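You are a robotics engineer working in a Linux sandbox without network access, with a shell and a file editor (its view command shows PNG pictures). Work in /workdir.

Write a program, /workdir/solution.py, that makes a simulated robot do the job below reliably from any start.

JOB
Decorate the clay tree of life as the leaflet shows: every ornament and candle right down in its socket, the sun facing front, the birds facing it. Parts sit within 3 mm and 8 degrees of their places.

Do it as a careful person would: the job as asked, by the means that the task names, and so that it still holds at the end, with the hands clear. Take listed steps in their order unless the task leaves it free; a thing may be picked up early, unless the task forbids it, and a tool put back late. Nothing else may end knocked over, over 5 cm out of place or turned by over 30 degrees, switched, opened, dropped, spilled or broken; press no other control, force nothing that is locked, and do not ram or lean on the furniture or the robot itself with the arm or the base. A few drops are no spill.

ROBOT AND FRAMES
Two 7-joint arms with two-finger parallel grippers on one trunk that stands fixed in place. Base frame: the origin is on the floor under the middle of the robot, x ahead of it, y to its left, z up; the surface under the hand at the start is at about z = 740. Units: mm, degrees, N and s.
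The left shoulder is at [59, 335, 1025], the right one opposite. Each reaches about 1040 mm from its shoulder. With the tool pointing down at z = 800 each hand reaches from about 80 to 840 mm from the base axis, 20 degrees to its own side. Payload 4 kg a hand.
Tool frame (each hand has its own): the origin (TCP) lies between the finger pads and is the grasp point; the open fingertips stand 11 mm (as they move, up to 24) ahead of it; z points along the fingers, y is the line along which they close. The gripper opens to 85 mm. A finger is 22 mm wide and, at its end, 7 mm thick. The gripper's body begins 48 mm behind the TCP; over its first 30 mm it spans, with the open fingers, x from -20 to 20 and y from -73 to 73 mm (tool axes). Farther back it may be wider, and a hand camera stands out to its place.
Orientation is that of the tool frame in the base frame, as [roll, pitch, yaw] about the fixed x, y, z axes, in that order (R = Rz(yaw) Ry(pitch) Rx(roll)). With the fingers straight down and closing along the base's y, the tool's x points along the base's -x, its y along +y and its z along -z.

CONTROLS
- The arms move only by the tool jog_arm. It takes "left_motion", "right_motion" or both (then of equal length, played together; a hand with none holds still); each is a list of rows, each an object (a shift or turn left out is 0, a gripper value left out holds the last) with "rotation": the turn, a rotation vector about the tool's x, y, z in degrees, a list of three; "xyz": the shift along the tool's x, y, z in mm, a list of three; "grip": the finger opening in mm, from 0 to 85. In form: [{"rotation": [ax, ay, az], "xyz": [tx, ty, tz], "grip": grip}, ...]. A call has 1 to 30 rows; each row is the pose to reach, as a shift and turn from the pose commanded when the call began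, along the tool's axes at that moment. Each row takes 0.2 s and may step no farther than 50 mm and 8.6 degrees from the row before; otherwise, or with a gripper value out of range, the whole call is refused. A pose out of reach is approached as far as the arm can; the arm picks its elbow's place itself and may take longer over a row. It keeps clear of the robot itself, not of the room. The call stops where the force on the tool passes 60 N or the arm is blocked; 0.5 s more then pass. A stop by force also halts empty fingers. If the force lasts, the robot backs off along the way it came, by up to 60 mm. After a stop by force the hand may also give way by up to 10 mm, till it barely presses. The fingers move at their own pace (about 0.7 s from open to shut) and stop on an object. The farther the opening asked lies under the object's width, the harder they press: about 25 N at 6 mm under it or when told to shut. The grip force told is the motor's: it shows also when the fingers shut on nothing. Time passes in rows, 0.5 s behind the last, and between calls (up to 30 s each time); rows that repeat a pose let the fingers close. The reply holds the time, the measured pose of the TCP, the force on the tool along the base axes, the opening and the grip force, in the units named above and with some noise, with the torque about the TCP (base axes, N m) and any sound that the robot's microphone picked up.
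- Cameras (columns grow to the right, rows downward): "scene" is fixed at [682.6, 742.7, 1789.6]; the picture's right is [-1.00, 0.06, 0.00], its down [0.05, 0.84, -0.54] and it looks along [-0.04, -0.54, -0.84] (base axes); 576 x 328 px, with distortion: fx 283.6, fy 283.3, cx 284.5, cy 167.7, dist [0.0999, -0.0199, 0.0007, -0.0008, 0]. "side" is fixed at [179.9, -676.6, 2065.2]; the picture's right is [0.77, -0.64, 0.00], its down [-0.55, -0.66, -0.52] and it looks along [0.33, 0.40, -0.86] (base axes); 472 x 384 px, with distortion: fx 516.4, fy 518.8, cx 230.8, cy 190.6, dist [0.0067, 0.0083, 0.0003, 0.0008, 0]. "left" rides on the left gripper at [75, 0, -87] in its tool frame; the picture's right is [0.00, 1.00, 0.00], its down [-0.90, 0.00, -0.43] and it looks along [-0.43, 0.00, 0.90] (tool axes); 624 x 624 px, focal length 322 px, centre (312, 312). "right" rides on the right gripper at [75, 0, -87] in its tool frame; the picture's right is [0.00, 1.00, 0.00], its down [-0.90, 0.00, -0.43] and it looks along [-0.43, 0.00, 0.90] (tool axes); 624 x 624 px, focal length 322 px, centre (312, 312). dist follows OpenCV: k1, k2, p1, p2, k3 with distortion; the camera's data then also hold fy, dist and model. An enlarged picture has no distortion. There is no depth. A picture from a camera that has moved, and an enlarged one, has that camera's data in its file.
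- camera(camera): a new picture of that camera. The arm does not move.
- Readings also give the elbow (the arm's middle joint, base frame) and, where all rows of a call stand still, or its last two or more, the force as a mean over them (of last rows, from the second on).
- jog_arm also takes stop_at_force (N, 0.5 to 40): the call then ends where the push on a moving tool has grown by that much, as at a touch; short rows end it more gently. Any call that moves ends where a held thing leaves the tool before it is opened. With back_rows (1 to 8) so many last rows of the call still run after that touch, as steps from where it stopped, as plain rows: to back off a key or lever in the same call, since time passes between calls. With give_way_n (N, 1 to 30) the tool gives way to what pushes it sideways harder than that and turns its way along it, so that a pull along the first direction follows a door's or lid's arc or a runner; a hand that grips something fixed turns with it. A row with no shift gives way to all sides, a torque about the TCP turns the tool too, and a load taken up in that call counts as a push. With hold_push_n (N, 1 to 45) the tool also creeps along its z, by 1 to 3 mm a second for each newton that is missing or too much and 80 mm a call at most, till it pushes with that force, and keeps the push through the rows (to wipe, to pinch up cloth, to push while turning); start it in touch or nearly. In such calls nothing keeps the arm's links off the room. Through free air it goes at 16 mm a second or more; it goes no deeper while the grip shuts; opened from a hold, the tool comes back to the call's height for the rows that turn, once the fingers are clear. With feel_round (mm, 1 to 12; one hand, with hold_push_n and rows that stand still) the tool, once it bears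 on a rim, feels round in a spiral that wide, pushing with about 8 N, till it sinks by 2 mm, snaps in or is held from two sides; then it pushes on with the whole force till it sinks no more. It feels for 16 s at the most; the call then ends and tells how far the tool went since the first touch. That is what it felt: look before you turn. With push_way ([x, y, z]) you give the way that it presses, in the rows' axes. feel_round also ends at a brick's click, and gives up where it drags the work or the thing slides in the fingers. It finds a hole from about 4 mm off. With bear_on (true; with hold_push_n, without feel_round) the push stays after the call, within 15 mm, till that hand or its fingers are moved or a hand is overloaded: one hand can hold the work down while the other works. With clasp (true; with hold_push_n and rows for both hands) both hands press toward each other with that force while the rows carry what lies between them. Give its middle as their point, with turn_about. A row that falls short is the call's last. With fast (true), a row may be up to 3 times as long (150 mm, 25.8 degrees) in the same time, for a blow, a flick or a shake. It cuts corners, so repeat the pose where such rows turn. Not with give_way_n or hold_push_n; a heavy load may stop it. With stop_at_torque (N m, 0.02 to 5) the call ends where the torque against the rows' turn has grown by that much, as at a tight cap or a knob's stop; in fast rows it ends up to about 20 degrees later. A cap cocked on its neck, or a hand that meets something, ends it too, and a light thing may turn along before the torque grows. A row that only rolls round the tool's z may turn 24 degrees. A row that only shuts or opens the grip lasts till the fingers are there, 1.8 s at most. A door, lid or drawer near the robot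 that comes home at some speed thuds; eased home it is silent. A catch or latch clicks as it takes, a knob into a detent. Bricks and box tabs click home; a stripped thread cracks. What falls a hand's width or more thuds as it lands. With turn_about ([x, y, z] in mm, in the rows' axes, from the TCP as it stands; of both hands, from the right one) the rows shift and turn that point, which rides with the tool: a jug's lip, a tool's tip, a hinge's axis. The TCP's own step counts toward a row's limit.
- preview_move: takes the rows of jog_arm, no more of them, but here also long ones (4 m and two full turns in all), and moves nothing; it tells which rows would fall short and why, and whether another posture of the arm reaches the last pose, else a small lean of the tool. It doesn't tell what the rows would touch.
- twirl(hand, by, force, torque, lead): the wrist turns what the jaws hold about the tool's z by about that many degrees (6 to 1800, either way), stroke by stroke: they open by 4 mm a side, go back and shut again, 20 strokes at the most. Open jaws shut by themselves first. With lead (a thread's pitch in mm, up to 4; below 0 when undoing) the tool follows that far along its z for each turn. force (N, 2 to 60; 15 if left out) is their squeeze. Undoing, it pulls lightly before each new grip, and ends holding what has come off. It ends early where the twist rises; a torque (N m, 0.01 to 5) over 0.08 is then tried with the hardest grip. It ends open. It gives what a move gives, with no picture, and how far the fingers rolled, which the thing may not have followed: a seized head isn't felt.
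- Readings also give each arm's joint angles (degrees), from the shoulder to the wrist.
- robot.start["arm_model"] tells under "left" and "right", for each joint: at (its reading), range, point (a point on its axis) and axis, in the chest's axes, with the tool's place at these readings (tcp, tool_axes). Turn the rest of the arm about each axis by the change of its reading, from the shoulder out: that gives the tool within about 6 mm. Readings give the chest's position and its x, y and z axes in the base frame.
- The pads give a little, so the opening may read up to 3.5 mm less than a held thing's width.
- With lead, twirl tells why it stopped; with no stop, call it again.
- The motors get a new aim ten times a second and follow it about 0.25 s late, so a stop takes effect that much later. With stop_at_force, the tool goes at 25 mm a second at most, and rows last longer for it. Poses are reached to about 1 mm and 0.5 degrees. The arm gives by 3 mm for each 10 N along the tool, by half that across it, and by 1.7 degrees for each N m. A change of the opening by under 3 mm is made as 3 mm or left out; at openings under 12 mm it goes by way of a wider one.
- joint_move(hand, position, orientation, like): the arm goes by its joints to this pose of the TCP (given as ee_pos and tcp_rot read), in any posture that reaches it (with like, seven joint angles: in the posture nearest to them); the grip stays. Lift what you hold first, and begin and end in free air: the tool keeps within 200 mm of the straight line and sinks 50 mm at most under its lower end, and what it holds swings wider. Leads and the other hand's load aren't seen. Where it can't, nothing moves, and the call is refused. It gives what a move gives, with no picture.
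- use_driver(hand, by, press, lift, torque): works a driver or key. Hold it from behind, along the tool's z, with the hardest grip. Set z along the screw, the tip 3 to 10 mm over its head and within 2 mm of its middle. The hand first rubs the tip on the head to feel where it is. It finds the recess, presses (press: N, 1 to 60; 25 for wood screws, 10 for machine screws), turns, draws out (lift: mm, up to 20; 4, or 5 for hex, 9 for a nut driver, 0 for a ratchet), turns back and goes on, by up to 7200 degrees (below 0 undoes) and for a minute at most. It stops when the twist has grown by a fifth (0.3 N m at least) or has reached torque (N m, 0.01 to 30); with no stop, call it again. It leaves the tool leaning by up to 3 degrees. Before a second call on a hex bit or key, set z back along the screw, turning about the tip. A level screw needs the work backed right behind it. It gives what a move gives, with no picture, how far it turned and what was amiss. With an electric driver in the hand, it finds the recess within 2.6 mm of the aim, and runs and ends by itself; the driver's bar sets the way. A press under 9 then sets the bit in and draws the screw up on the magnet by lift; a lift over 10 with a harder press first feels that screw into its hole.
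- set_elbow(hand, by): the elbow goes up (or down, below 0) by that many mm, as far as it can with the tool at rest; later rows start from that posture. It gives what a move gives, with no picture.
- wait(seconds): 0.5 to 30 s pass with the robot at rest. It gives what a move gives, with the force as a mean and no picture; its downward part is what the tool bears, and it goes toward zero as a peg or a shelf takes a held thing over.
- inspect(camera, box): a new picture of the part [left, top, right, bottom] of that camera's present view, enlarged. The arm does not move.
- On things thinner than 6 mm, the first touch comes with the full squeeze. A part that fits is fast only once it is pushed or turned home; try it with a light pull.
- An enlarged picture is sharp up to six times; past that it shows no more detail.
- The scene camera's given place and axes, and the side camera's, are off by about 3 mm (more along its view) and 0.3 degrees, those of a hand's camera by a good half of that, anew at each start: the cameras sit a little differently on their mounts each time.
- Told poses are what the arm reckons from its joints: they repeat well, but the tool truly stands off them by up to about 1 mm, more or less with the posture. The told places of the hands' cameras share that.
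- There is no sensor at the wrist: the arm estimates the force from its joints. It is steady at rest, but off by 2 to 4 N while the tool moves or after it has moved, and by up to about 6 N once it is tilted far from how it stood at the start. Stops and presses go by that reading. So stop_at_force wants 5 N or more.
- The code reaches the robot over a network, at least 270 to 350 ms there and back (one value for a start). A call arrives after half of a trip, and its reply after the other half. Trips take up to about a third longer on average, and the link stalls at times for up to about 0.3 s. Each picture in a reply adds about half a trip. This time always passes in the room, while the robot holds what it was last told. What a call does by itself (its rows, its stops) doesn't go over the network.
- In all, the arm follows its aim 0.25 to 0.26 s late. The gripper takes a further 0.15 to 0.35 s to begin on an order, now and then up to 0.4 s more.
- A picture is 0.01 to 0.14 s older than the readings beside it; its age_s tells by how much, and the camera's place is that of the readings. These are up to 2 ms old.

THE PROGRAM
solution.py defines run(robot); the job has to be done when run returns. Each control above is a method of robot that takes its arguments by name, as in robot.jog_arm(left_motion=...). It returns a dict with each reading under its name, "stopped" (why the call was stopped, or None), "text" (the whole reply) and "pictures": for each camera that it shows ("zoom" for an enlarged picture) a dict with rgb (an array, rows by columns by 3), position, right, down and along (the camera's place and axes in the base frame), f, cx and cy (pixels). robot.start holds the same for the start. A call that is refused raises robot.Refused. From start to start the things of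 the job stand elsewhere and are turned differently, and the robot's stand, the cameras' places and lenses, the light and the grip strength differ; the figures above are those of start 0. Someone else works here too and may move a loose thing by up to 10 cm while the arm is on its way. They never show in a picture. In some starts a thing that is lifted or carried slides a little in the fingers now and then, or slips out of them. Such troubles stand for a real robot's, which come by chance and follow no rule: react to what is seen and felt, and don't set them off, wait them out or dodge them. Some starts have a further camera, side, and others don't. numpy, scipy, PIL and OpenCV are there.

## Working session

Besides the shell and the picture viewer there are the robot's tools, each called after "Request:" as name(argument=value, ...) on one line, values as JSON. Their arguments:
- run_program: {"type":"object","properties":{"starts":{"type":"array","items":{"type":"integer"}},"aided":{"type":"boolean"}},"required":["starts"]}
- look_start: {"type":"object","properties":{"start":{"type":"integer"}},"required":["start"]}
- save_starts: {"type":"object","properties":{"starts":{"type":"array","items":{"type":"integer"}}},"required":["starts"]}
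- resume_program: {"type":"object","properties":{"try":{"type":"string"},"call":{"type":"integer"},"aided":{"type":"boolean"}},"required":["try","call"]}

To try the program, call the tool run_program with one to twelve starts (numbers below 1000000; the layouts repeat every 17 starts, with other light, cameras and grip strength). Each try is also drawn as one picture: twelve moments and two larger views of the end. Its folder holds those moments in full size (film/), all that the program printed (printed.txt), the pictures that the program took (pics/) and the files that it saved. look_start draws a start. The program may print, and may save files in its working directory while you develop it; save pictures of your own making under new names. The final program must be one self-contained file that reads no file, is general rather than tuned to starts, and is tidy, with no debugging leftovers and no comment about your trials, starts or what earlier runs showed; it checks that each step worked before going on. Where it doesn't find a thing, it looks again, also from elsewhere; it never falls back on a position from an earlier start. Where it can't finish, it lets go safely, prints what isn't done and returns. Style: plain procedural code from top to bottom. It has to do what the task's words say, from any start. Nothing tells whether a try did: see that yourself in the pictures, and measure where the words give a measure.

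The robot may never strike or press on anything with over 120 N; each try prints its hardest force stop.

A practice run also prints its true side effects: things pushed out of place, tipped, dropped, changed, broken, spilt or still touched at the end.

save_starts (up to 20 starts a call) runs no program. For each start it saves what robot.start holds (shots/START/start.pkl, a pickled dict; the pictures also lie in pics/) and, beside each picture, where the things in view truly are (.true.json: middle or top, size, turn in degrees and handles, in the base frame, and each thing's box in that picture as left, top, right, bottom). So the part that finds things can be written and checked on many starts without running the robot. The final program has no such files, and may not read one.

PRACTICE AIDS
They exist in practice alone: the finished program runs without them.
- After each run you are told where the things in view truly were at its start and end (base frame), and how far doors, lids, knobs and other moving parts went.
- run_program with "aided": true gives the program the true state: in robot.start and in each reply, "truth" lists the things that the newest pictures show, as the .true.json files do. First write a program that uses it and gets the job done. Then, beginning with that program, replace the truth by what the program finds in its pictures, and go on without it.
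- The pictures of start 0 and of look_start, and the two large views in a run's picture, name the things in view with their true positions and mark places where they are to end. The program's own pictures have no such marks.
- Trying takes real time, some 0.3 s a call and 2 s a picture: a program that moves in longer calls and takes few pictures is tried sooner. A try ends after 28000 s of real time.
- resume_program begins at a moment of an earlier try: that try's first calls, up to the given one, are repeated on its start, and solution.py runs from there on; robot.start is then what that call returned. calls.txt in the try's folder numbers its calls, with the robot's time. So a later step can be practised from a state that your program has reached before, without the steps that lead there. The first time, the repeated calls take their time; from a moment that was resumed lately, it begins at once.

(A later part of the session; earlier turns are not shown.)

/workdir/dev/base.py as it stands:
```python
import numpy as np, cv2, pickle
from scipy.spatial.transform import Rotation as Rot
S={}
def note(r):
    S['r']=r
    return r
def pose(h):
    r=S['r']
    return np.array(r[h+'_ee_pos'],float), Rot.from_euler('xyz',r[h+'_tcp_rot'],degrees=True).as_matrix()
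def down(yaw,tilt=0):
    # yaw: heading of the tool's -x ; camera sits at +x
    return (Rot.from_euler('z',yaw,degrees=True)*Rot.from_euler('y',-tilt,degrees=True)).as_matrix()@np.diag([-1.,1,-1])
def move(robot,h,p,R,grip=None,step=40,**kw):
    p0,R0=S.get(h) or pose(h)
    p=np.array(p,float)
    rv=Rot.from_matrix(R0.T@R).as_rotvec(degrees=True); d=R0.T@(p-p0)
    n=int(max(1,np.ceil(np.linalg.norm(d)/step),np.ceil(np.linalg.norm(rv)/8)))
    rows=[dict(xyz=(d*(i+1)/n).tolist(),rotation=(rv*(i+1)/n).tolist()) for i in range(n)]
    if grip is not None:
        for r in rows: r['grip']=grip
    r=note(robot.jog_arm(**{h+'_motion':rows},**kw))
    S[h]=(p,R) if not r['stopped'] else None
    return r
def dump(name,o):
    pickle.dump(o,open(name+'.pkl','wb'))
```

Request:
run_program(starts=[0], aided=true)

```text
start 0: the program ran to its end; ended at 13 s after 12 calls; force stops 0; side effects: none; picture: runs/003_start0/film.png
truly, at the start (base frame, mm): clay tree middle [651.0, 103.0, 832.0], turned -44.0 degrees; clay apple middle [485.0, 453.0, 764.0], turned -21.0 degrees; clay apple middle [598.0, -143.0, 764.0], turned -3.0 degrees; clay flower middle [584.0, 569.0, 762.0], turned -52.0 degrees; clay flower middle [540.0, -322.0, 762.0], turned 21.0 degrees; clay leaf middle [595.0, 332.0, 776.0], turned -90.0 degrees; clay leaf middle [710.0, -136.0, 776.0], turned -108.0 degrees; clay flower middle [522.0, 353.0, 762.0], turned -91.0 degrees; clay flower middle [748.0, -370.0, 762.0], turned -39.0 degrees; clay flower middle [896.0, 263.0, 762.0], turned -53.0 degrees; clay flower middle [489.0, -243.0, 762.0], turned -51.0 degrees; clay leaf middle [665.0, 400.0, 776.0], turned -90.0 degrees; clay leaf middle [843.0, -180.0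, 776.0], turned -108.0 degrees; clay sun middle [735.0, 400.0, 778.0], turned -90.0 degrees; clay bird middle [665.0, 469.0, 773.0], turned -90.0 degrees; clay bird middle [756.0, -222.0, 773.0], turned -108.0 degrees
truly, at the end (base frame, mm): clay tree middle [651.0, 103.0, 832.0], turned -44.0 degrees; clay apple middle [485.0, 453.0, 764.0], turned -21.0 degrees; clay apple middle [598.0, -143.0, 764.0], turned -3.0 degrees; clay flower middle [584.0, 569.0, 762.0], turned -52.0 degrees; clay flower middle [540.0, -322.0, 762.0], turned 21.0 degrees; clay leaf middle [595.0, 332.0, 776.0], turned -90.0 degrees; clay leaf middle [710.0, -136.0, 776.0], turned -108.0 degrees; clay flower middle [522.0, 353.0, 762.0], turned -91.0 degrees; clay flower middle [748.0, -370.0, 762.0], turned -39.0 degrees; clay flower middle [896.0, 263.0, 762.0], turned -53.0 degrees; clay flower middle [489.0, -243.0, 762.0], turned -51.0 degrees; clay leaf middle [665.0, 400.0, 776.0], turned -90.0 degrees; clay leaf middle [843.0, -180.0, 776.0], turned -108.0 degrees; clay sun middle [735.0, 400.0, 778.0], turned -90.0 degrees; clay bird middle [665.0, 469.0, 773.0], turned -90.0 degrees; clay bird middle [756.0, -222.0, 773.0], turned -108.0 degrees
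ot: [-179.9, 24.8, 180.0]
right_contact_force: [-0.1, 1.3, 0.6]
right_ft_torque: [-0.14, -0.06, -0.29]
right_grip_width: 85.2
right_grip_force: 0.1
right_joint angles: [-4.4, 36.0, -29.5, 64.9, 27.6, 60.4, 154.2]
right_elbow: [304.0, -355.0, 1366.9]
right joints allow a turn about the tool's z of: [360.0, -30.0]
chest position: [-0.1, -0.1, 1024.7]
chest axes: [[1.0, 0.0, 0.0001], [0.0, 1.0, 0.0], [-0.0001, 0.0, 1.0]]
dict_keys(['stopped', 'text', 't', 'left_ee_pos', 'left_tcp_rot', 'left_contact_force', 'left_ft_torque', 'left_grip_width', 'left_grip_force', 'left_joint angles', 'left_elbow', 'right_ee_pos', 'right_tcp_rot', 'right_contact_force', 'right_ft_torque', 'right_grip_width', 'right_grip_force', 'right_joint angles', 'right_elbow', "right joints allow a turn about the tool's z of", 'chest position', 'chest axes', 'truth', 'pictures']) dict_keys([])
taken dict_keys(['stopped', 'text', 'taken', 'truth', 'pictures']) dict_keys(['right'])
1.47 times; it has an f, cx and cy of its own {'position': array([ 615.5, -230.5, 1097.6]), 'right': array([-0.0012,  1.    , -0.0013]), 'down': array([0.6361, 0.0017, 0.7716]), 'along': array([ 7.716e-01,  1.000e-04, -6.361e-01]), 'f': 474.4, 'cx': 312.0, 'cy': 312.0, 'age_s': 0.038, 'rgb': (624, 624, 3)}
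3.47 times; it has an f, cx and cy of its own {'position': array([ 615.5, -230.4, 1097.7]), 'right': array([-0.0012,  1.    , -0.0012]), 'down': array([0.636 , 0.0017, 0.7717]), 'along': array([ 7.717e-01,  2.000e-04, -6.360e-01]), 'f': 1117.6, 'cx': 561.6, 'cy': 561.6, 'age_s': 0.039, 'rgb': (624, 624, 3)}
3.47 times; it has an f, cx and cy of its own {'position': array([ 615.5, -230.4, 1097.7]), 'right': array([-0.0012,  1.    , -0.0012]), 'down': array([0.6361, 0.0017, 0.7716]), 'along': array([ 7.716e-01,  2.000e-04, -6.361e-01]), 'f': 1117.6, 'cx': 41.6, 'cy': 561.6, 'age_s': 0.024, 'rgb': (624, 624, 3)}
3.47 times; it has an f, cx and cy of its own {'position': array([ 615.5, -230.4, 1097.6]), 'right': array([-0.0012,  1.    , -0.0012]), 'down': array([0.6361, 0.0016, 0.7716]), 'along': array([ 7.716e-01,  2.000e-04, -6.361e-01]), 'f': 1117.6, 'cx': 561.6, 'cy': 41.6, 'age_s': 0.035, 'rgb': (624, 624, 3)}
3.47 times; it has an f, cx and cy of its own {'position': array([ 615.5, -230.5, 1097.7]), 'right': array([-0.0012,  1.    , -0.0012]), 'down': array([0.6361, 0.0016, 0.7716]), 'along': array([ 7.716e-01,  2.000e-04, -6.361e-01]), 'f': 1117.6, 'cx': 41.6, 'cy': 41.6, 'age_s': 0.027, 'rgb': (624, 624, 3)}
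```

```bash
cd /workdir; ls -R runs/003_start0; cat runs/003_start0/calls.txt | cut -c1-200
```

```text
runs/003_start0:
calls.txt
film
film.png
pics
printed.txt
solution.py

runs/003_start0/film:
00_0s.png
01_0s.png
02_5s.png
03_5s.png
04_5s.png
05_5s.png
06_12s.png
07_12s.png
08_12s.png
09_12s.png
10_13s.png
11_13s.png

runs/003_start0/pics:
000_left.json
000_left.png
000_right.json
000_right.png
000_scene.json
000_scene.png
000_side.json
000_side.png
002_right.json
002_right.png
003_zoom.json
003_zoom.png
004_zoom.json
004_zoom.png
005_zoom.json
005_zoom.png
006_zoom.json
006_zoom.png
007_zoom.json
007_zoom.png
009_zoom.json
009_zoom.png
011_zoom.json
011_zoom.png
014_zoom.json
014_zoom.png
1 2.4 s jog_arm
2 2.7 s camera
3 3.2 s inspect
4 3.7 s inspect
5 4.3 s inspect
6 4.9 s inspect
7 5.4 s inspect
8 5.8 s inspect
9 8.4 s jog_arm
10 8.8 s inspect
11 12.0 s jog_arm
12 12.3 s inspect
```

View /workdir/runs/003_start0/film.png

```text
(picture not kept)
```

```bash
cd /workdir; cat dev/base.py > solution.py; cat >> solution.py <<'E'
def run(robot):
    note(robot.start)
    r=move(robot,'right',[780,-260,1050],down(0,35))
    r=robot.camera(camera='right')
    P=r['pictures']['right']
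    for j in range(3):
      for i in range(3):
        x=90+i*150; y=90+j*110
        r=robot.inspect(camera='right',box=[x,y,x+170,y+170])
    r=move(robot,'left',[651,103,1100],down(0,0))
    r=robot.inspect(camera='left',box=[150,100,480,430])
    r=move(robot,'left',[665,400,900],down(0,0))
    r=robot.inspect(camera='left',box=[150,100,480,430])
E
```

```text
(no output)
```

Request:
run_program(starts=[0])

```text
start 0: the program ran to its end; ended at 15 s after 15 calls; force stops 0; side effects: none; picture: runs/004_start0/film.png
truly, at the start (base frame, mm): clay tree middle [651.0, 103.0, 832.0], turned -44.0 degrees; clay apple middle [485.0, 453.0, 764.0], turned -21.0 degrees; clay apple middle [598.0, -143.0, 764.0], turned -3.0 degrees; clay flower middle [584.0, 569.0, 762.0], turned -52.0 degrees; clay flower middle [540.0, -322.0, 762.0], turned 21.0 degrees; clay leaf middle [595.0, 332.0, 776.0], turned -90.0 degrees; clay leaf middle [710.0, -136.0, 776.0], turned -108.0 degrees; clay flower middle [522.0, 353.0, 762.0], turned -91.0 degrees; clay flower middle [748.0, -370.0, 762.0], turned -39.0 degrees; clay flower middle [896.0, 263.0, 762.0], turned -53.0 degrees; clay flower middle [489.0, -243.0, 762.0], turned -51.0 degrees; clay leaf middle [665.0, 400.0, 776.0], turned -90.0 degrees; clay leaf middle [843.0, -180.0, 776.0], turned -108.0 degrees; clay sun middle [735.0, 400.0, 778.0], turned -90.0 degrees; clay bird middle [665.0, 469.0, 773.0], turned -90.0 degrees; clay bird middle [756.0, -222.0, 773.0], turned -108.0 degrees
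truly, at the end (base frame, mm): clay tree middle [651.0, 103.0, 832.0], turned -44.0 degrees; clay apple middle [485.0, 453.0, 764.0], turned -21.0 degrees; clay apple middle [598.0, -143.0, 764.0], turned -3.0 degrees; clay flower middle [584.0, 569.0, 762.0], turned -52.0 degrees; clay flower middle [540.0, -322.0, 762.0], turned 21.0 degrees; clay leaf middle [595.0, 332.0, 776.0], turned -90.0 degrees; clay leaf middle [710.0, -136.0, 776.0], turned -108.0 degrees; clay flower middle [522.0, 353.0, 762.0], turned -91.0 degrees; clay flower middle [748.0, -370.0, 762.0], turned -39.0 degrees; clay flower middle [896.0, 263.0, 762.0], turned -53.0 degrees; clay flower middle [489.0, -243.0, 762.0], turned -51.0 degrees; clay leaf middle [665.0, 400.0, 776.0], turned -90.0 degrees; clay leaf middle [843.0, -180.0, 776.0], turned -108.0 degrees; clay sun middle [735.0, 400.0, 778.0], turned -90.0 degrees; clay bird middle [665.0, 469.0, 773.0], turned -90.0 degrees; clay bird middle [756.0, -222.0, 773.0], turned -108.0 degrees
```

```bash
cd /workdir; ls runs/004_start0/pics; python3 -c "
import cv2,numpy as np,glob
fs=sorted(glob.glob('runs/004_start0/pics/*zoom.png'))
print(fs)
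k=624/170
M=np.zeros((int(390*k)+2,int(470*k)+2,3),np.uint8)
for n,f in enumerate(fs[:9]):
    j,i=divmod(n,3); x=int(round(i*150*k)); y=int(round(j*110*k))
    M[y:y+624,x:x+624]=cv2.imread(f)
cv2.imwrite('dev/leaflet.png',M[::-1,::-1])
cv2.imwrite('dev/a.png',np.hstack([cv2.imread(f) for f in fs[9:]]))
"
```

```text
000_left.json
000_left.png
000_right.json
000_right.png
000_scene.json
000_scene.png
000_side.json
000_side.png
002_right.json
002_right.png
003_zoom.json
003_zoom.png
004_zoom.json
004_zoom.png
005_zoom.json
005_zoom.png
006_zoom.json
006_zoom.png
008_zoom.json
008_zoom.png
009_zoom.json
009_zoom.png
010_zoom.json
010_zoom.png
011_zoom.json
011_zoom.png
012_zoom.json
012_zoom.png
015_zoom.json
015_zoom.png
017_zoom.json
017_zoom.png
['runs/004_start0/pics/003_zoom.png', 'runs/004_start0/pics/004_zoom.png', 'runs/004_start0/pics/005_zoom.png', 'runs/004_start0/pics/006_zoom.png', 'runs/004_start0/pics/008_zoom.png', 'runs/004_start0/pics/009_zoom.png', 'runs/004_start0/pics/010_zoom.png', 'runs/004_start0/pics/011_zoom.png', 'runs/004_start0/pics/012_zoom.png', 'runs/004_start0/pics/015_zoom.png', 'runs/004_start0/pics/017_zoom.png']
```

View /workdir/dev/leaflet.png

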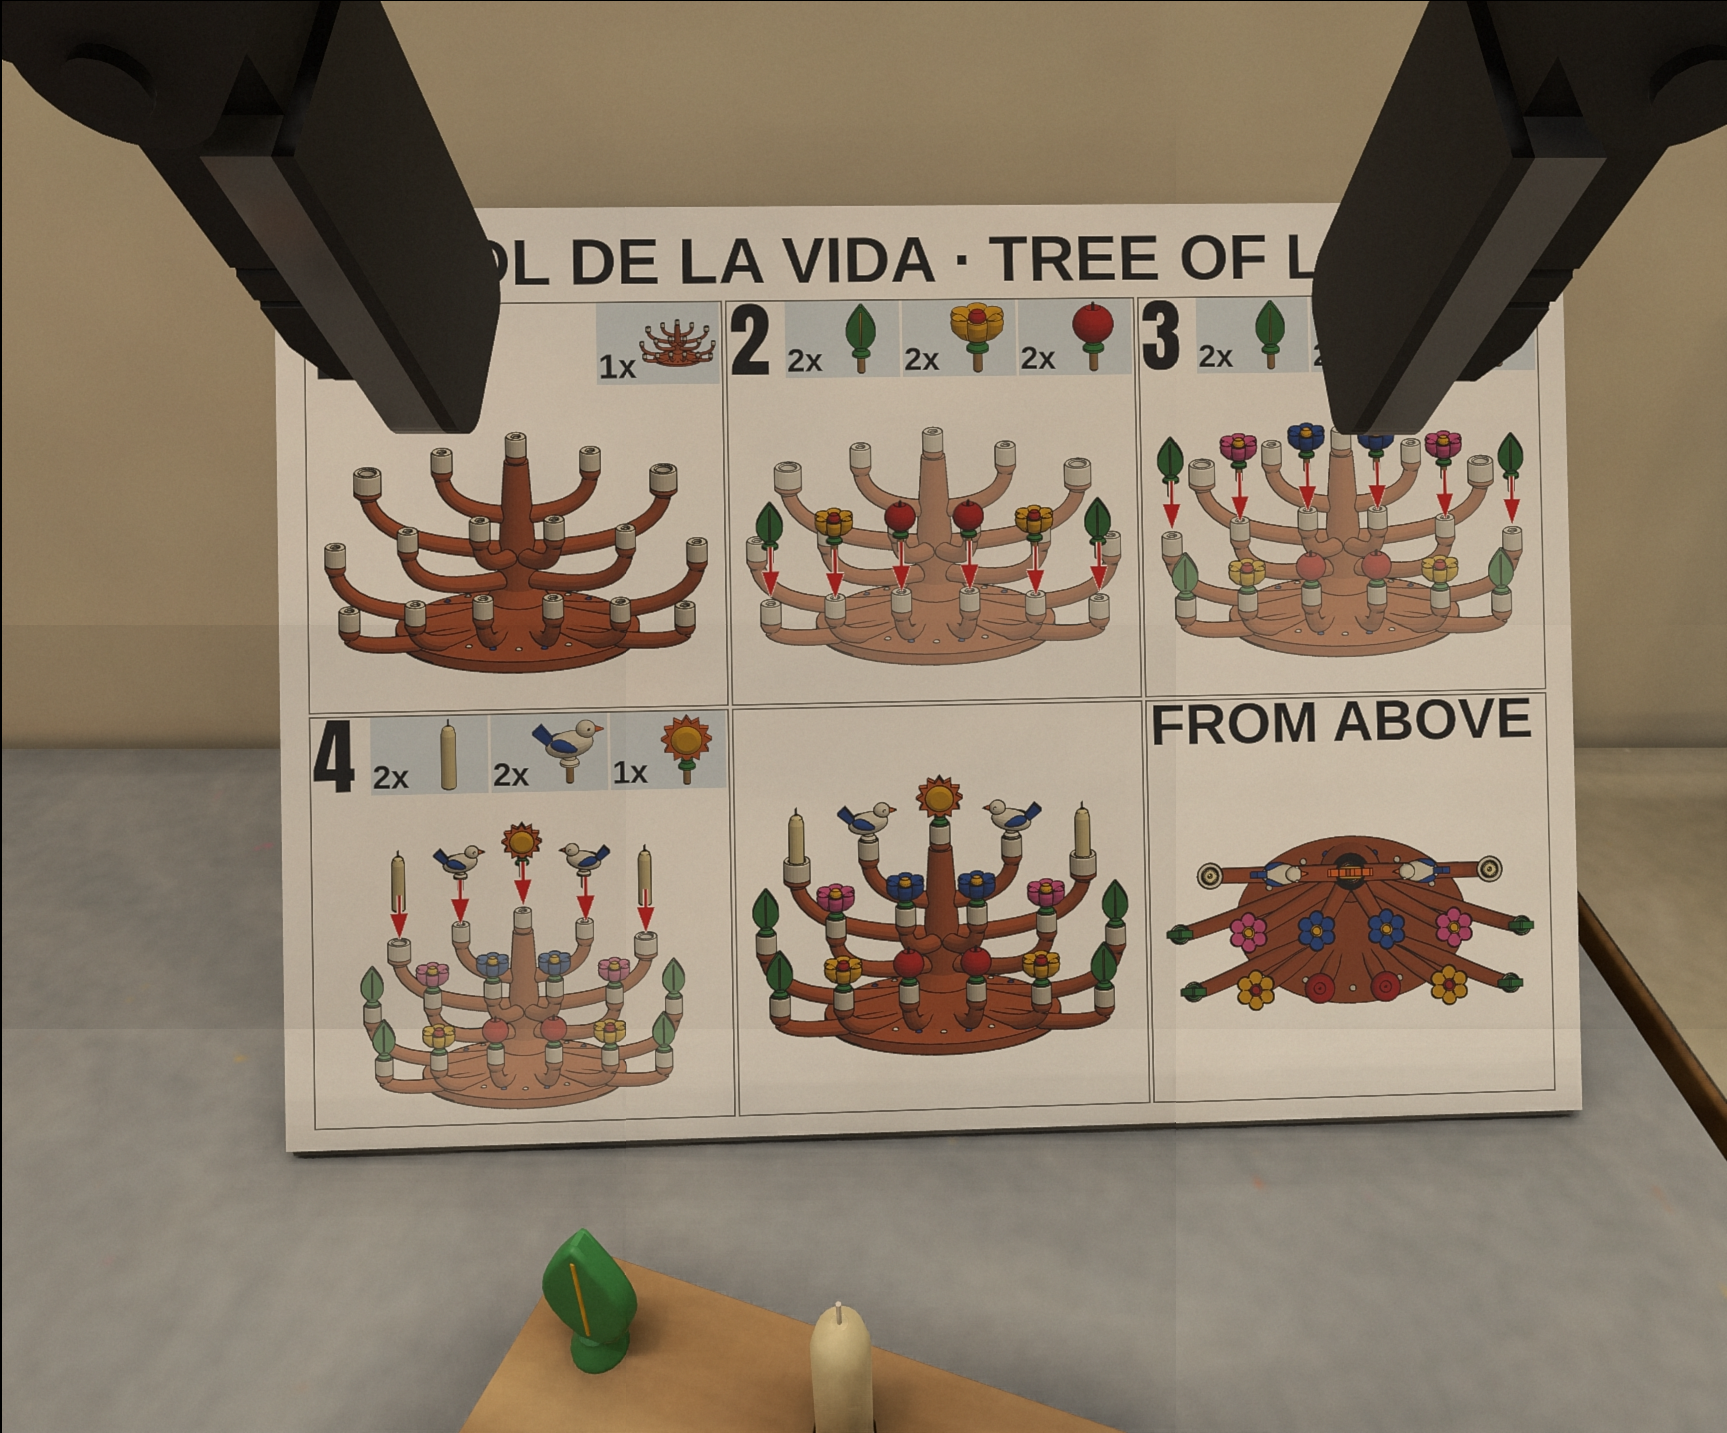

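View /workdir/dev/a.png

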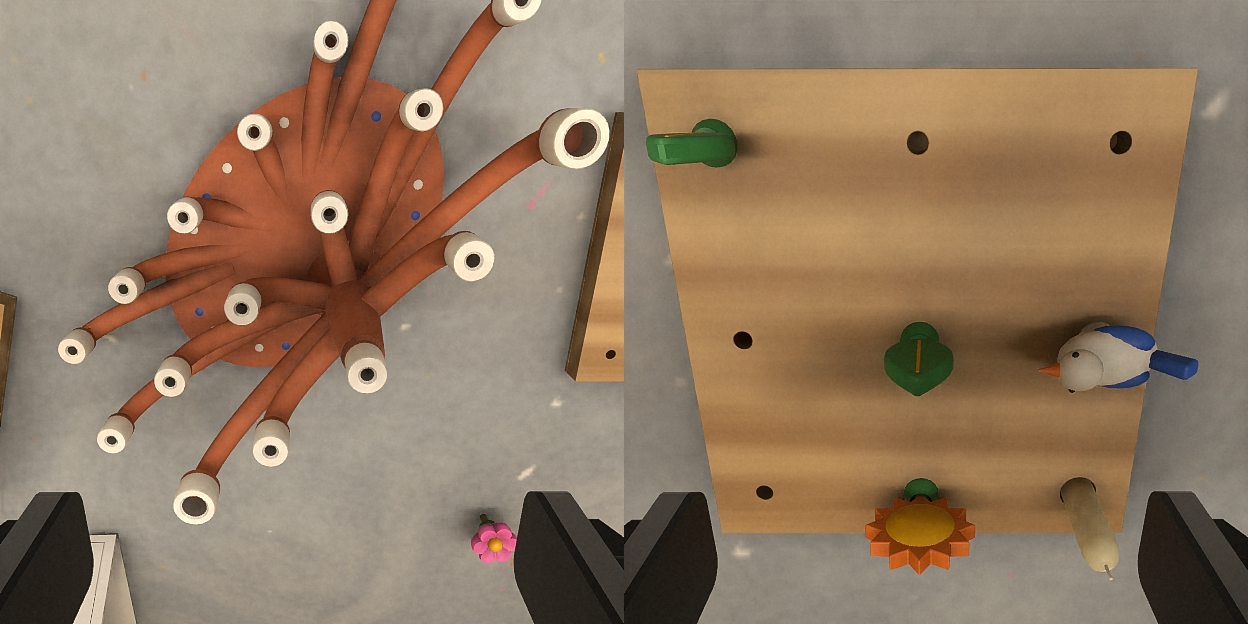

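```bash
cd /workdir; cat >> dev/base.py <<'E'
def proj(P,X):
    d=np.atleast_2d(X)-P['position']
    z=d@P['along']
    return np.c_[P['cx']+P['f']*(d@P['right'])/z, P['cy']+P['f']*(d@P['down'])/z]
CAM_P=np.array([75.,0,-87]); CAM_R=np.array([[0,-.903,-.43],[1,0,0],[0,-.43,.903]])
def zoom(robot,h,X,half):
    p,R=pose(h); c=p+R@CAM_P; d=(R@CAM_R).T@(np.array(X)-c)
    u=312+322.4*d[:2]/d[2]; w=max(52,322.4*half/d[2]); w=min(w,312)
    u=np.clip(u,w,624-w)
    return robot.inspect(camera=h,box=[int(u[0]-w),int(u[1]-w),int(u[0]-w)+int(2*w),int(u[1]-w)+int(2*w)])['pictures']['zoom']
def look(robot,h,X,yaw,tilt,dist,aim=(0,-0.15)):
    R=down(yaw,tilt); a=CAM_R@np.array([aim[0],aim[1],1]); a/=np.linalg.norm(a)
    c=np.array(X)-dist*(R@a)
    return move(robot,h,c-R@CAM_P,R)
E
cat dev/base.py > solution.py; cat >> solution.py <<'E'
def run(robot):
    note(robot.start)
    move(robot,'right',[450,-400,1150],down(0,0))
    T=np.array([651,103,850.])
    out=[]
    for yaw,tilt in ((0,0),(0,25),(46,35),(46,-15),(90,0),(140,-10),(200,-20),(270,-15)):
        r=look(robot,'left',T,yaw,tilt,330)
        print(yaw,tilt,r['stopped'],r['left_joint angles'],r['left_ee_pos'],S['left'][0].round(), r["left joints allow a turn about the tool's z of"] if "left joints allow a turn about the tool's z of" in r else None)
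        out.append((pose('left'),zoom(robot,'left',T,190)))
    for yaw in (180,90,0):
        move(robot,'left',[560,100,1100],down(yaw,0))
    for X in ([735,400,790],[665,469,780],[595,332,780],[735,469,780],[522,353,765],[485,453,765]):
        move(robot,'left',[560,400,1100],down(0,0))
        r=look(robot,'left',X,0,25,220,aim=(0,-0.2))
        out.append((pose('left'),zoom(robot,'left',X,40)))
    move(robot,'left',[560,400,1100],down(90,0))
    r=look(robot,'left',[735,400,790],170,-15,200,aim=(0,0.3))
    print(r['text'])
    out.append((pose('left'),zoom(robot,'left',[735,400,790],40)))
    out.append((pose('left'),zoom(robot,'left',[665,400,790],40)))
    dump('out',out)
E
```

```text
(no output)
```

Request:
run_program(starts=[0])

```text
start 0: the program ran to its end; ended at 75 s after 42 calls; force stops 0; side effects: none; picture: runs/005_start0/film.png
truly, at the start (base frame, mm): clay tree middle [651.0, 103.0, 832.0], turned -44.0 degrees; clay apple middle [485.0, 453.0, 764.0], turned -21.0 degrees; clay apple middle [598.0, -143.0, 764.0], turned -3.0 degrees; clay flower middle [584.0, 569.0, 762.0], turned -52.0 degrees; clay flower middle [540.0, -322.0, 762.0], turned 21.0 degrees; clay leaf middle [595.0, 332.0, 776.0], turned -90.0 degrees; clay leaf middle [710.0, -136.0, 776.0], turned -108.0 degrees; clay flower middle [522.0, 353.0, 762.0], turned -91.0 degrees; clay flower middle [748.0, -370.0, 762.0], turned -39.0 degrees; clay flower middle [896.0, 263.0, 762.0], turned -53.0 degrees; clay flower middle [489.0, -243.0, 762.0], turned -51.0 degrees; clay leaf middle [665.0, 400.0, 776.0], turned -90.0 degrees; clay leaf middle [843.0, -180.0, 776.0], turned -108.0 degrees; clay sun middle [735.0, 400.0, 778.0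], turned -90.0 degrees; clay bird middle [665.0, 469.0, 773.0], turned -90.0 degrees; clay bird middle [756.0, -222.0, 773.0], turned -108.0 degrees
truly, at the end (base frame, mm): clay tree middle [651.0, 103.0, 832.0], turned -44.0 degrees; clay apple middle [485.0, 453.0, 764.0], turned -21.0 degrees; clay apple middle [598.0, -143.0, 764.0], turned -3.0 degrees; clay flower middle [584.0, 569.0, 762.0], turned -52.0 degrees; clay flower middle [540.0, -322.0, 762.0], turned 21.0 degrees; clay leaf middle [595.0, 332.0, 776.0], turned -90.0 degrees; clay leaf middle [710.0, -136.0, 776.0], turned -108.0 degrees; clay flower middle [522.0, 353.0, 762.0], turned -91.0 degrees; clay flower middle [748.0, -370.0, 762.0], turned -39.0 degrees; clay flower middle [896.0, 263.0, 762.0], turned -53.0 degrees; clay flower middle [489.0, -243.0, 762.0], turned -51.0 degrees; clay leaf middle [665.0, 400.0, 776.0], turned -90.0 degrees; clay leaf middle [843.0, -180.0, 776.0], turned -108.0 degrees; clay sun middle [735.0, 400.0, 778.0], turned -90.0 degrees; clay bird middle [665.0, 469.0, 773.0], turned -90.0 degrees; clay bird middle [756.0, -222.0, 773.0], turned -108.0 degrees
0 0 None [14.1, 50.0, -34.0, 27.4, 26.4, 106.2, 150.2] [630.0, 103.5, 1078.8] [ 630.  103. 1079.] [30.0, -340.0]
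0 25 None [7.3, 19.3, -35.5, 92.3, 32.9, 55.6, 125.5] [534.4, 103.0, 1048.1] [ 535.  103. 1048.] [70.0, -360.0]
46 35 None [46.4, 42.4, -11.2, 58.8, 41.8, 88.3, 73.9] [548.4, -3.2, 1026.0] [ 548.   -4. 1025.] [110.0, -300.0]
46 -15 None [17.5, 60.2, -22.7, 4.1, 16.2, 117.9, 112.2] [652.8, 105.2, 1067.3] [ 678.  131. 1076.] [60.0, -280.0]
90 0 None [26.4, 46.9, -13.0, 34.3, 19.0, 97.5, 57.3] [626.0, 57.0, 1060.1] [ 651.   82. 1079.] [120.0, -250.0]
140 -10 None [23.5, 31.7, -6.1, 62.3, 10.4, 73.8, 10.3] [611.4, 90.0, 1062.9] [ 637.  115. 1079.] [180.0, -210.0]
200 -20 None [49.6, 29.1, 13.3, 75.1, 21.7, 65.7, -65.0] [572.4, 59.0, 1046.7] [ 596.   83. 1072.] [260.0, -160.0]
270 -15 None [38.4, 62.2, 23.3, 5.0, 2.6, 118.1, -113.8] [624.6, 40.5, 1054.8] [ 651.   64. 1076.] [290.0, -60.0]
t: 73.5
left_ee_pos: [785.5, 384.9, 900.7]
left_tcp_rot: [-171.3, -20.0, -15.2]
left_contact_force: [-1.2, -1.1, 0.5]
left_ft_torque: [0.17, -0.08, 0.08]
left_grip_width: 85.2
left_grip_force: 0.1
left_joint angles: [-17.6, 53.6, -33.3, 60.5, 37.3, 53.0, -3.2]
left_elbow: [378.9, 438.0, 1277.0]
right_ee_pos: [449.9, -399.3, 1150.1]
right_tcp_rot: [-180.0, 0.0, -180.0]
right_contact_force: [-0.4, 1.4, 0.6]
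right_ft_torque: [-0.02, -0.15, -0.16]
right_grip_width: 85.2
right_grip_force: 0.1
right_joint angles: [-48.4, 18.5, -56.2, 73.3, 15.4, 95.9, 175.2]
right_elbow: [139.0, -431.9, 1426.0]
left joints allow a turn about the tool's z of: [190.0, -220.0]
chest position: [-0.0, -0.1, 1024.7]
chest axes: [[1.0, 0.0, 0.0], [0.0, 1.0, 0.0], [0.0, 0.0, 1.0]]
```

```bash
cd /workdir; python3 -c "
import cv2,numpy as np,pickle
o=pickle.load(open('runs/005_start0/out.pkl','rb'))
I=[p['rgb'][:,:,::-1] for _,p in o]
print([i.shape for i in I])
cv2.imwrite('dev/a.png',np.vstack([np.hstack(I[1:3]),np.hstack(I[4:8:3])]))
cv2.imwrite('dev/b.png',cv2.resize(np.vstack([np.hstack(I[8:12]),np.hstack(I[12:16])]),None,fx=.75,fy=.75,interpolation=cv2.INTER_AREA))
"
```

```text
[(624, 624, 3), (624, 624, 3), (624, 624, 3), (624, 624, 3), (624, 624, 3), (624, 624, 3), (624, 624, 3), (624, 624, 3), (624, 624, 3), (624, 624, 3), (624, 624, 3), (624, 624, 3), (624, 624, 3), (624, 624, 3), (624, 624, 3), (624, 624, 3)]
```

View /workdir/dev/a.png

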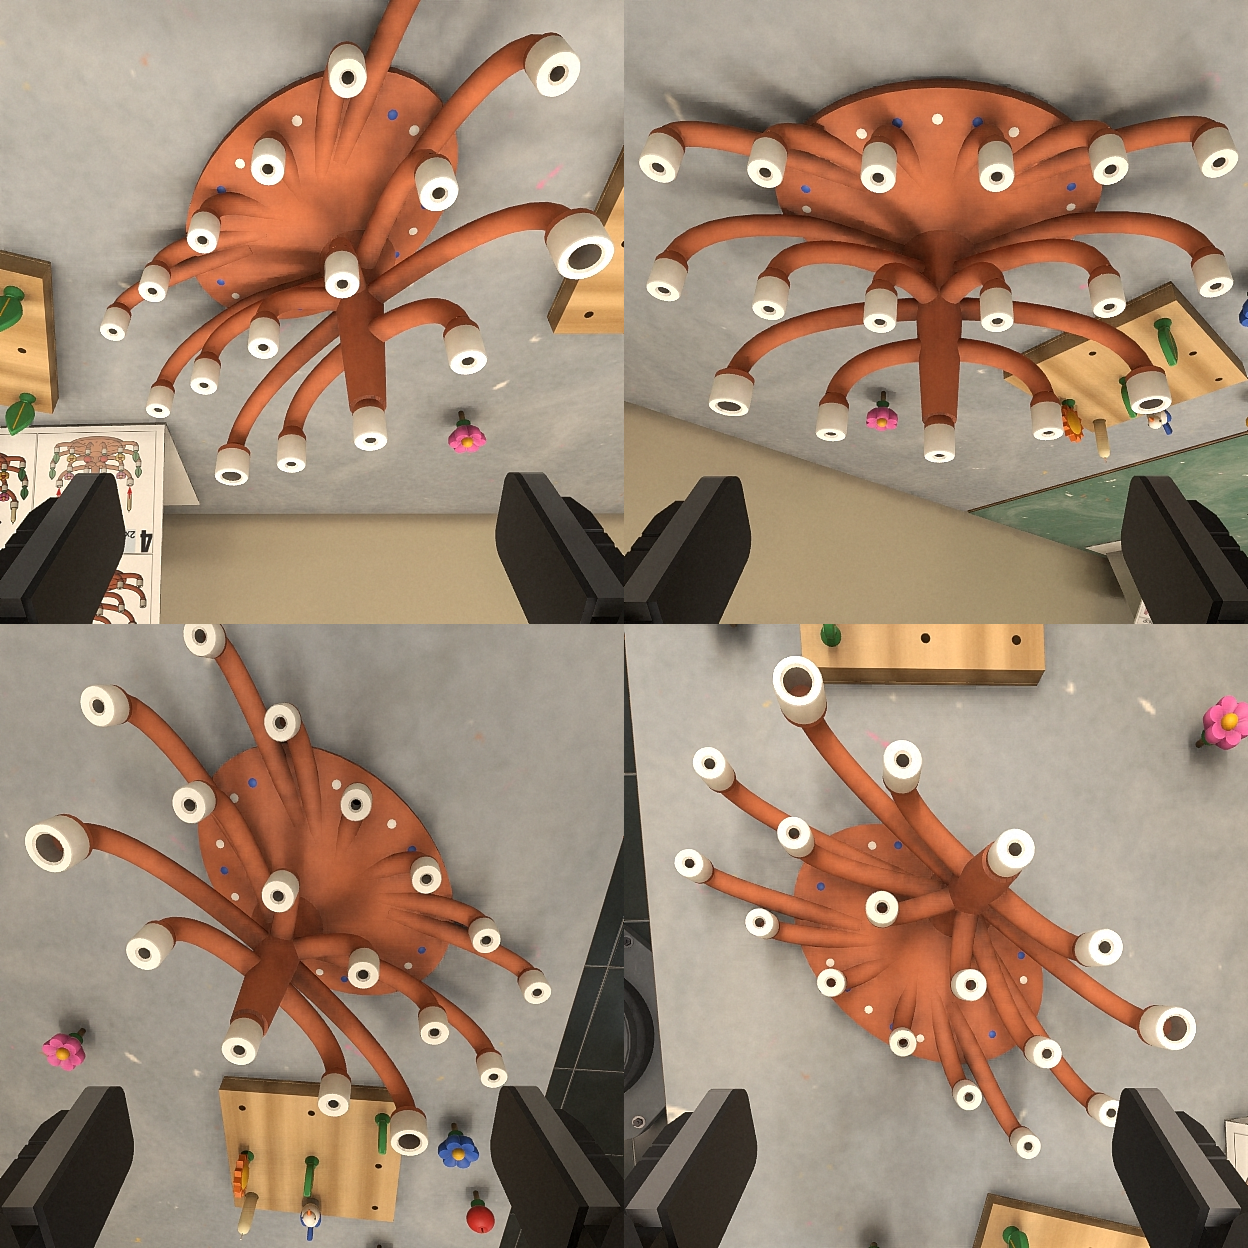

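View /workdir/dev/b.png

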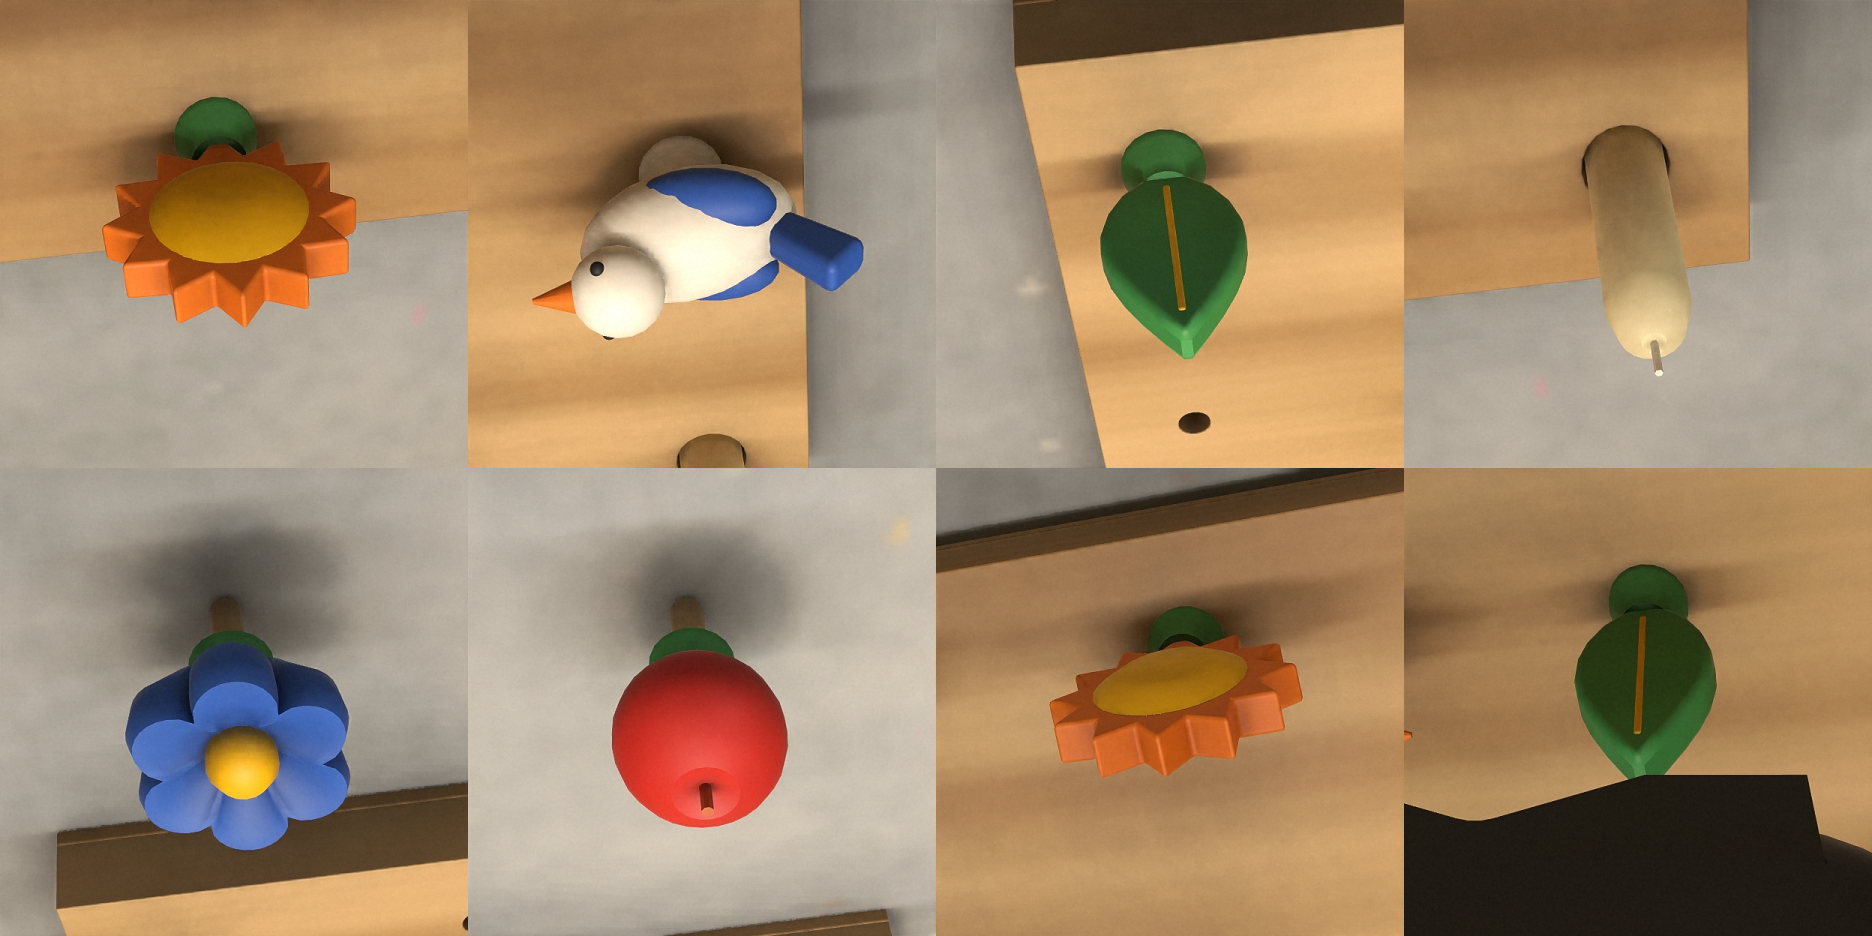

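```bash
cd /workdir; cat > dev/tri.py <<'E'
import cv2,numpy as np,pickle
from scipy.optimize import least_squares
import sys; sys.path.insert(0,'dev')
from base import *
o=pickle.load(open('runs/005_start0/out.pkl','rb'))[:8]
def holes(P):
    im=P['rgb'].astype(float); mn=im.min(2)
    w=(mn>200).astype(np.uint8)
    cs,h=cv2.findContours(w,cv2.RETR_CCOMP,cv2.CHAIN_APPROX_NONE)
    out=[]
    for c,k in zip(cs,h[0]):
        if k[3]>=0 and len(c)>12:
            x,y,ww,hh=cv2.boundingRect(c)
            m=np.zeros(mn.shape,np.uint8); cv2.drawContours(m,[c],-1,1,-1)
            wt=np.clip((170-mn)/60,0,1)*m
            if wt.sum()<15: continue
            ys,xs=np.nonzero(m); out.append([(xs*wt[ys,xs]).sum()/wt.sum()+.5,(ys*wt[ys,xs]).sum()/wt.sum()+.5,wt.sum()])
    return np.array(out)
H=[holes(p) for _,p in o]; print([len(h) for h in H])
def ray(P,u): 
    d=P['along']+P['right']*(u[0]-P['cx'])/P['f']+P['down']*(u[1]-P['cy'])/P['f']; return d/np.linalg.norm(d)
def tri(L):
    A=np.zeros((3,3));b=np.zeros(3)
    for c,d in L:
        M=np.eye(3)-np.outer(d,d);A+=M;b+=M@c
    return np.linalg.solve(A,b)
pts=[]
for u in H[2]:
    best=None
    for k in (4,7,5):
      for v in H[k]:
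        X=tri([(o[2][1]['position'],ray(o[2][1],u)),(o[k][1]['position'],ray(o[k][1],v))])
        L=[]
        for (_,P),h in zip(o,H):
            e=np.linalg.norm(h[:,:2]-proj(P,X),axis=1)
            if e.min()<9: L.append((P['position'],ray(P,h[e.argmin()])))
        if best is None or len(L)>len(best): best=L
    X=tri(best); pts.append(X)
    a=np.radians(-44); R=np.array([[np.cos(a),np.sin(a),0],[-np.sin(a),np.cos(a),0],[0,0,1]])
    print(len(best),(R@(X-[651,103,740])).round(1),np.mean([np.linalg.norm(np.cross(X-c,d)) for c,d in best]).round(2))
E
python3 dev/tri.py
```

```text
[15, 16, 17, 10, 13, 13, 17, 17]
7 [ -0.5  44.4 183.2] 0.39
7 [ 67.7  45.1 168.1] 0.43
7 [-68.8  43.7 168.1] 0.35
8 [135.9  45.7 148. ] 0.47
8 [-136.9   42.9  147.9] 0.42
6 [ 34.1 -10.2 122.8] 0.32
4 [-34.2 -11.1 123. ] 0.37
7 [100.3  -9.7 112.9] 0.38
8 [-100.2  -11.7  112.9] 0.44
7 [166.5  -9.2  98. ] 0.5
8 [-166.3  -12.6   97.9] 0.41
6 [ 32.7 -65.7  68. ] 0.46
7 [-31.4 -66.3  67.7] 0.48
6 [ 94.8 -64.9  62.7] 0.42
8 [-93.6 -66.9  62.7] 0.47
7 [155.  -64.4  57.9] 0.52
7 [-153.7  -67.6   57.7] 0.46
```

```bash
cd /workdir; python3 - <<'E'
s=open('dev/base.py').read()
s=s.replace("S[h]=(p,R) if not r['stopped'] else None","S[h]=(p,R) if not r['stopped'] and np.linalg.norm(pose(h)[0]-p)<3 else None")
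open('dev/base.py','w').write(s)
E
cat dev/base.py > solution.py; cat >> solution.py <<'E'
def grip(robot,h,g):
    return note(robot.jog_arm(**{h+'_motion':[dict(grip=g)]*2}))
def run(robot):
    note(robot.start)
    X=np.array([600,230,1010.])
    move(robot,'left',[560,400,1020],down(0,0))
    r=look(robot,'right',X+[0,0,-20],50,65,260,aim=(0,-0.1))
    print(r['text'])
    out=[]
    for name,Q,yaw,op,w in (('leaf',[665,400,799],90,40,2),('sun',[735,400,802],90,40,2),('bird',[665,469,795],90,45,13),('candle',[735,469,810],90,40,4),('flower',[522,353,789],29,60,27),('apple',[485,453,785],50,55,22)):
        Q=np.array(Q,float)
        move(robot,'left',Q+[0,0,90],down(yaw,0),grip=op)
        move(robot,'left',Q,down(yaw,0),step=20)
        out.append((name,'pre',pose('left'),zoom(robot,'left',Q-[0,0,20],45)))
        r=grip(robot,'left',w); print(name,r['left_grip_width'],r['left_grip_force'],r['left_contact_force'],r['stopped'])
        out.append((name,'shut',pose('left'),zoom(robot,'left',Q-[0,0,20],45)))
        r=move(robot,'left',Q+[0,0,90],down(yaw,0),step=15); print(name,r['left_grip_width'],r['left_grip_force'],r['left_contact_force'],r['stopped'])
        for y in (50,140):
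            r=move(robot,'left',X,down(y,0)); print(r['stopped'],r['left_ee_pos'])
            out.append((name,'side%d'%y,pose('left'),zoom(robot,'right',X-[0,0,22],45)))
            if name in('leaf','flower'): out.append((name,'hand%d'%y,pose('left'),zoom(robot,'right',X+[0,0,90],150)))
        out.append((name,'own',pose('left'),zoom(robot,'left',X-[0,0,20],45)))
        move(robot,'left',Q+[0,0,90],down(yaw,0))
        move(robot,'left',Q+[0,0,20],down(yaw,0))
        r=move(robot,'left',Q,down(yaw,0),step=5,stop_at_force=8); print(r['text'])
        grip(robot,'left',op)
        move(robot,'left',Q+[0,0,90],down(yaw,0))
    dump('out',out)
E
```

```text
(no output)
```

Request:
run_program(starts=[0])

```text
start 0: the program ran to its end; ended at 159 s after 102 calls; force stops 0; side effects: none; picture: runs/006_start0/film.png
truly, at the start (base frame, mm): clay tree middle [651.0, 103.0, 832.0], turned -44.0 degrees; clay apple middle [485.0, 453.0, 764.0], turned -21.0 degrees; clay apple middle [598.0, -143.0, 764.0], turned -3.0 degrees; clay flower middle [584.0, 569.0, 762.0], turned -52.0 degrees; clay flower middle [540.0, -322.0, 762.0], turned 21.0 degrees; clay leaf middle [595.0, 332.0, 776.0], turned -90.0 degrees; clay leaf middle [710.0, -136.0, 776.0], turned -108.0 degrees; clay flower middle [522.0, 353.0, 762.0], turned -91.0 degrees; clay flower middle [748.0, -370.0, 762.0], turned -39.0 degrees; clay flower middle [896.0, 263.0, 762.0], turned -53.0 degrees; clay flower middle [489.0, -243.0, 762.0], turned -51.0 degrees; clay leaf middle [665.0, 400.0, 776.0], turned -90.0 degrees; clay leaf middle [843.0, -180.0, 776.0], turned -108.0 degrees; clay sun middle [735.0, 400.0, 778.0], turned -90.0 degrees; clay bird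 middle [665.0, 469.0, 773.0], turned -90.0 degrees; clay bird middle [756.0, -222.0, 773.0], turned -108.0 degrees
truly, at the end (base frame, mm): clay tree middle [651.0, 103.0, 832.0], turned -44.0 degrees; clay apple middle [485.0, 452.0, 764.0], turned -21.0 degrees; clay apple middle [598.0, -143.0, 764.0], turned -3.0 degrees; clay flower middle [584.0, 569.0, 762.0], turned -52.0 degrees; clay flower middle [540.0, -322.0, 762.0], turned 21.0 degrees; clay leaf middle [595.0, 332.0, 776.0], turned -90.0 degrees; clay leaf middle [710.0, -136.0, 776.0], turned -108.0 degrees; clay flower middle [521.0, 352.0, 762.0], turned -92.0 degrees; clay flower middle [748.0, -370.0, 762.0], turned -39.0 degrees; clay flower middle [896.0, 263.0, 762.0], turned -53.0 degrees; clay flower middle [489.0, -243.0, 762.0], turned -51.0 degrees; clay leaf middle [666.0, 400.0, 776.0], turned -90.0 degrees; clay leaf middle [843.0, -180.0, 776.0], turned -108.0 degrees; clay sun middle [735.0, 400.0, 778.0], turned -90.0 degrees; clay bird middle [666.0, 469.0, 773.0], turned -90.0 degrees; clay bird middle [756.0, -222.0, 773.0], turned -108.0 degrees
_rot: [179.9, -0.1, -90.2]
left_contact_force: [-0.8, -0.3, 2.0]
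left_ft_torque: [0.33, -0.06, 0.0]
left_grip_width: 13.6
left_grip_force: 22.1
left_joint angles: [-15.0, 66.9, -12.1, 37.2, 11.4, 76.7, 97.8]
left_elbow: [432.2, 435.1, 1191.0]
right_ee_pos: [505.0, 116.4, 1045.4]
right_tcp_rot: [-179.7, 64.8, -130.0]
right_contact_force: [-0.4, 0.9, 0.6]
right_ft_torque: [-0.06, -0.01, -0.39]
right_grip_width: 85.2
right_grip_force: 0.1
right_joint angles: [58.4, 21.4, 22.1, 119.7, 30.4, -29.0, 150.8]
right_elbow: [147.1, -200.0, 1415.8]
left joints allow a turn about the tool's z of: [80.0, -290.0]
chest position: [-0.0, -0.1, 1024.7]
chest axes: [[1.0, 0.0, 0.0], [0.0, 1.0, 0.0], [0.0, 0.0, 1.0]]
flower 36.4 24.8 [-0.7, 0.1, -0.1] None
flower 36.4 24.4 [1.1, 0.3, -0.8] None
None [599.9, 230.2, 1009.9]
None [600.2, 229.9, 1010.2]
t: 130.6
left_ee_pos: [522.6, 352.8, 789.2]
left_tcp_rot: [180.0, -0.2, -151.1]
left_contact_force: [-0.2, 0.2, -0.6]
left_ft_torque: [0.06, -0.16, 0.14]
left_grip_width: 36.4
left_grip_force: 24.8
left_joint angles: [-19.6, 43.4, -25.6, 101.3, 26.5, 41.5, 131.0]
left_elbow: [328.0, 432.0, 1331.8]
right_ee_pos: [505.0, 116.4, 1045.4]
right_tcp_rot: [-179.7, 64.8, -130.0]
right_contact_force: [-0.1, 0.7, -0.1]
right_ft_torque: [0.02, -0.17, -0.34]
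right_grip_width: 85.2
right_grip_force: 0.0
right_joint angles: [58.4, 21.4, 22.2, 119.7, 30.4, -29.0, 150.8]
right_elbow: [146.9, -200.1, 1415.9]
left joints allow a turn about the tool's z of: [80.0, -360.0]
chest position: [-0.0, -0.1, 1024.7]
chest axes: [[1.0, 0.0, 0.0], [0.0, 1.0, 0.0], [0.0, 0.0, 1.0]]
apple 28.4 21.1 [0.7, -0.6, -0.1] None
apple 28.4 20.9 [0.6, 0.0, -1.2] None
None [600.2, 230.2, 1009.8]
None [600.0, 229.4, 1010.1]
t: 155.9
left_ee_pos: [485.4, 452.6, 784.7]
left_tcp_rot: [-179.9, 0.0, -129.8]
left_contact_force: [-0.8, 0.8, -0.1]
left_ft_torque: [-0.05, -0.15, 0.2]
left_grip_width: 28.4
left_grip_force: 20.4
left_joint angles: [-30.3, 41.1, -20.8, 105.9, 22.6, 37.0, 125.7]
left_elbow: [294.1, 473.7, 1343.2]
right_ee_pos: [505.0, 116.4, 1045.4]
right_tcp_rot: [-179.7, 64.8, -130.0]
right_contact_force: [-1.5, 0.2, 0.0]
right_ft_torque: [0.06, -0.25, -0.39]
right_grip_width: 85.2
right_grip_force: 0.0
right_joint angles: [58.4, 21.4, 22.2, 119.7, 30.4, -29.0, 150.8]
right_elbow: [147.1, -200.0, 1415.9]
left joints allow a turn about the tool's z of: [90.0, -360.0]
chest position: [-0.0, -0.1, 1024.7]
chest axes: [[1.0, 0.0, 0.0], [0.0, 1.0, 0.0], [0.0, 0.0, 1.0]]
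```

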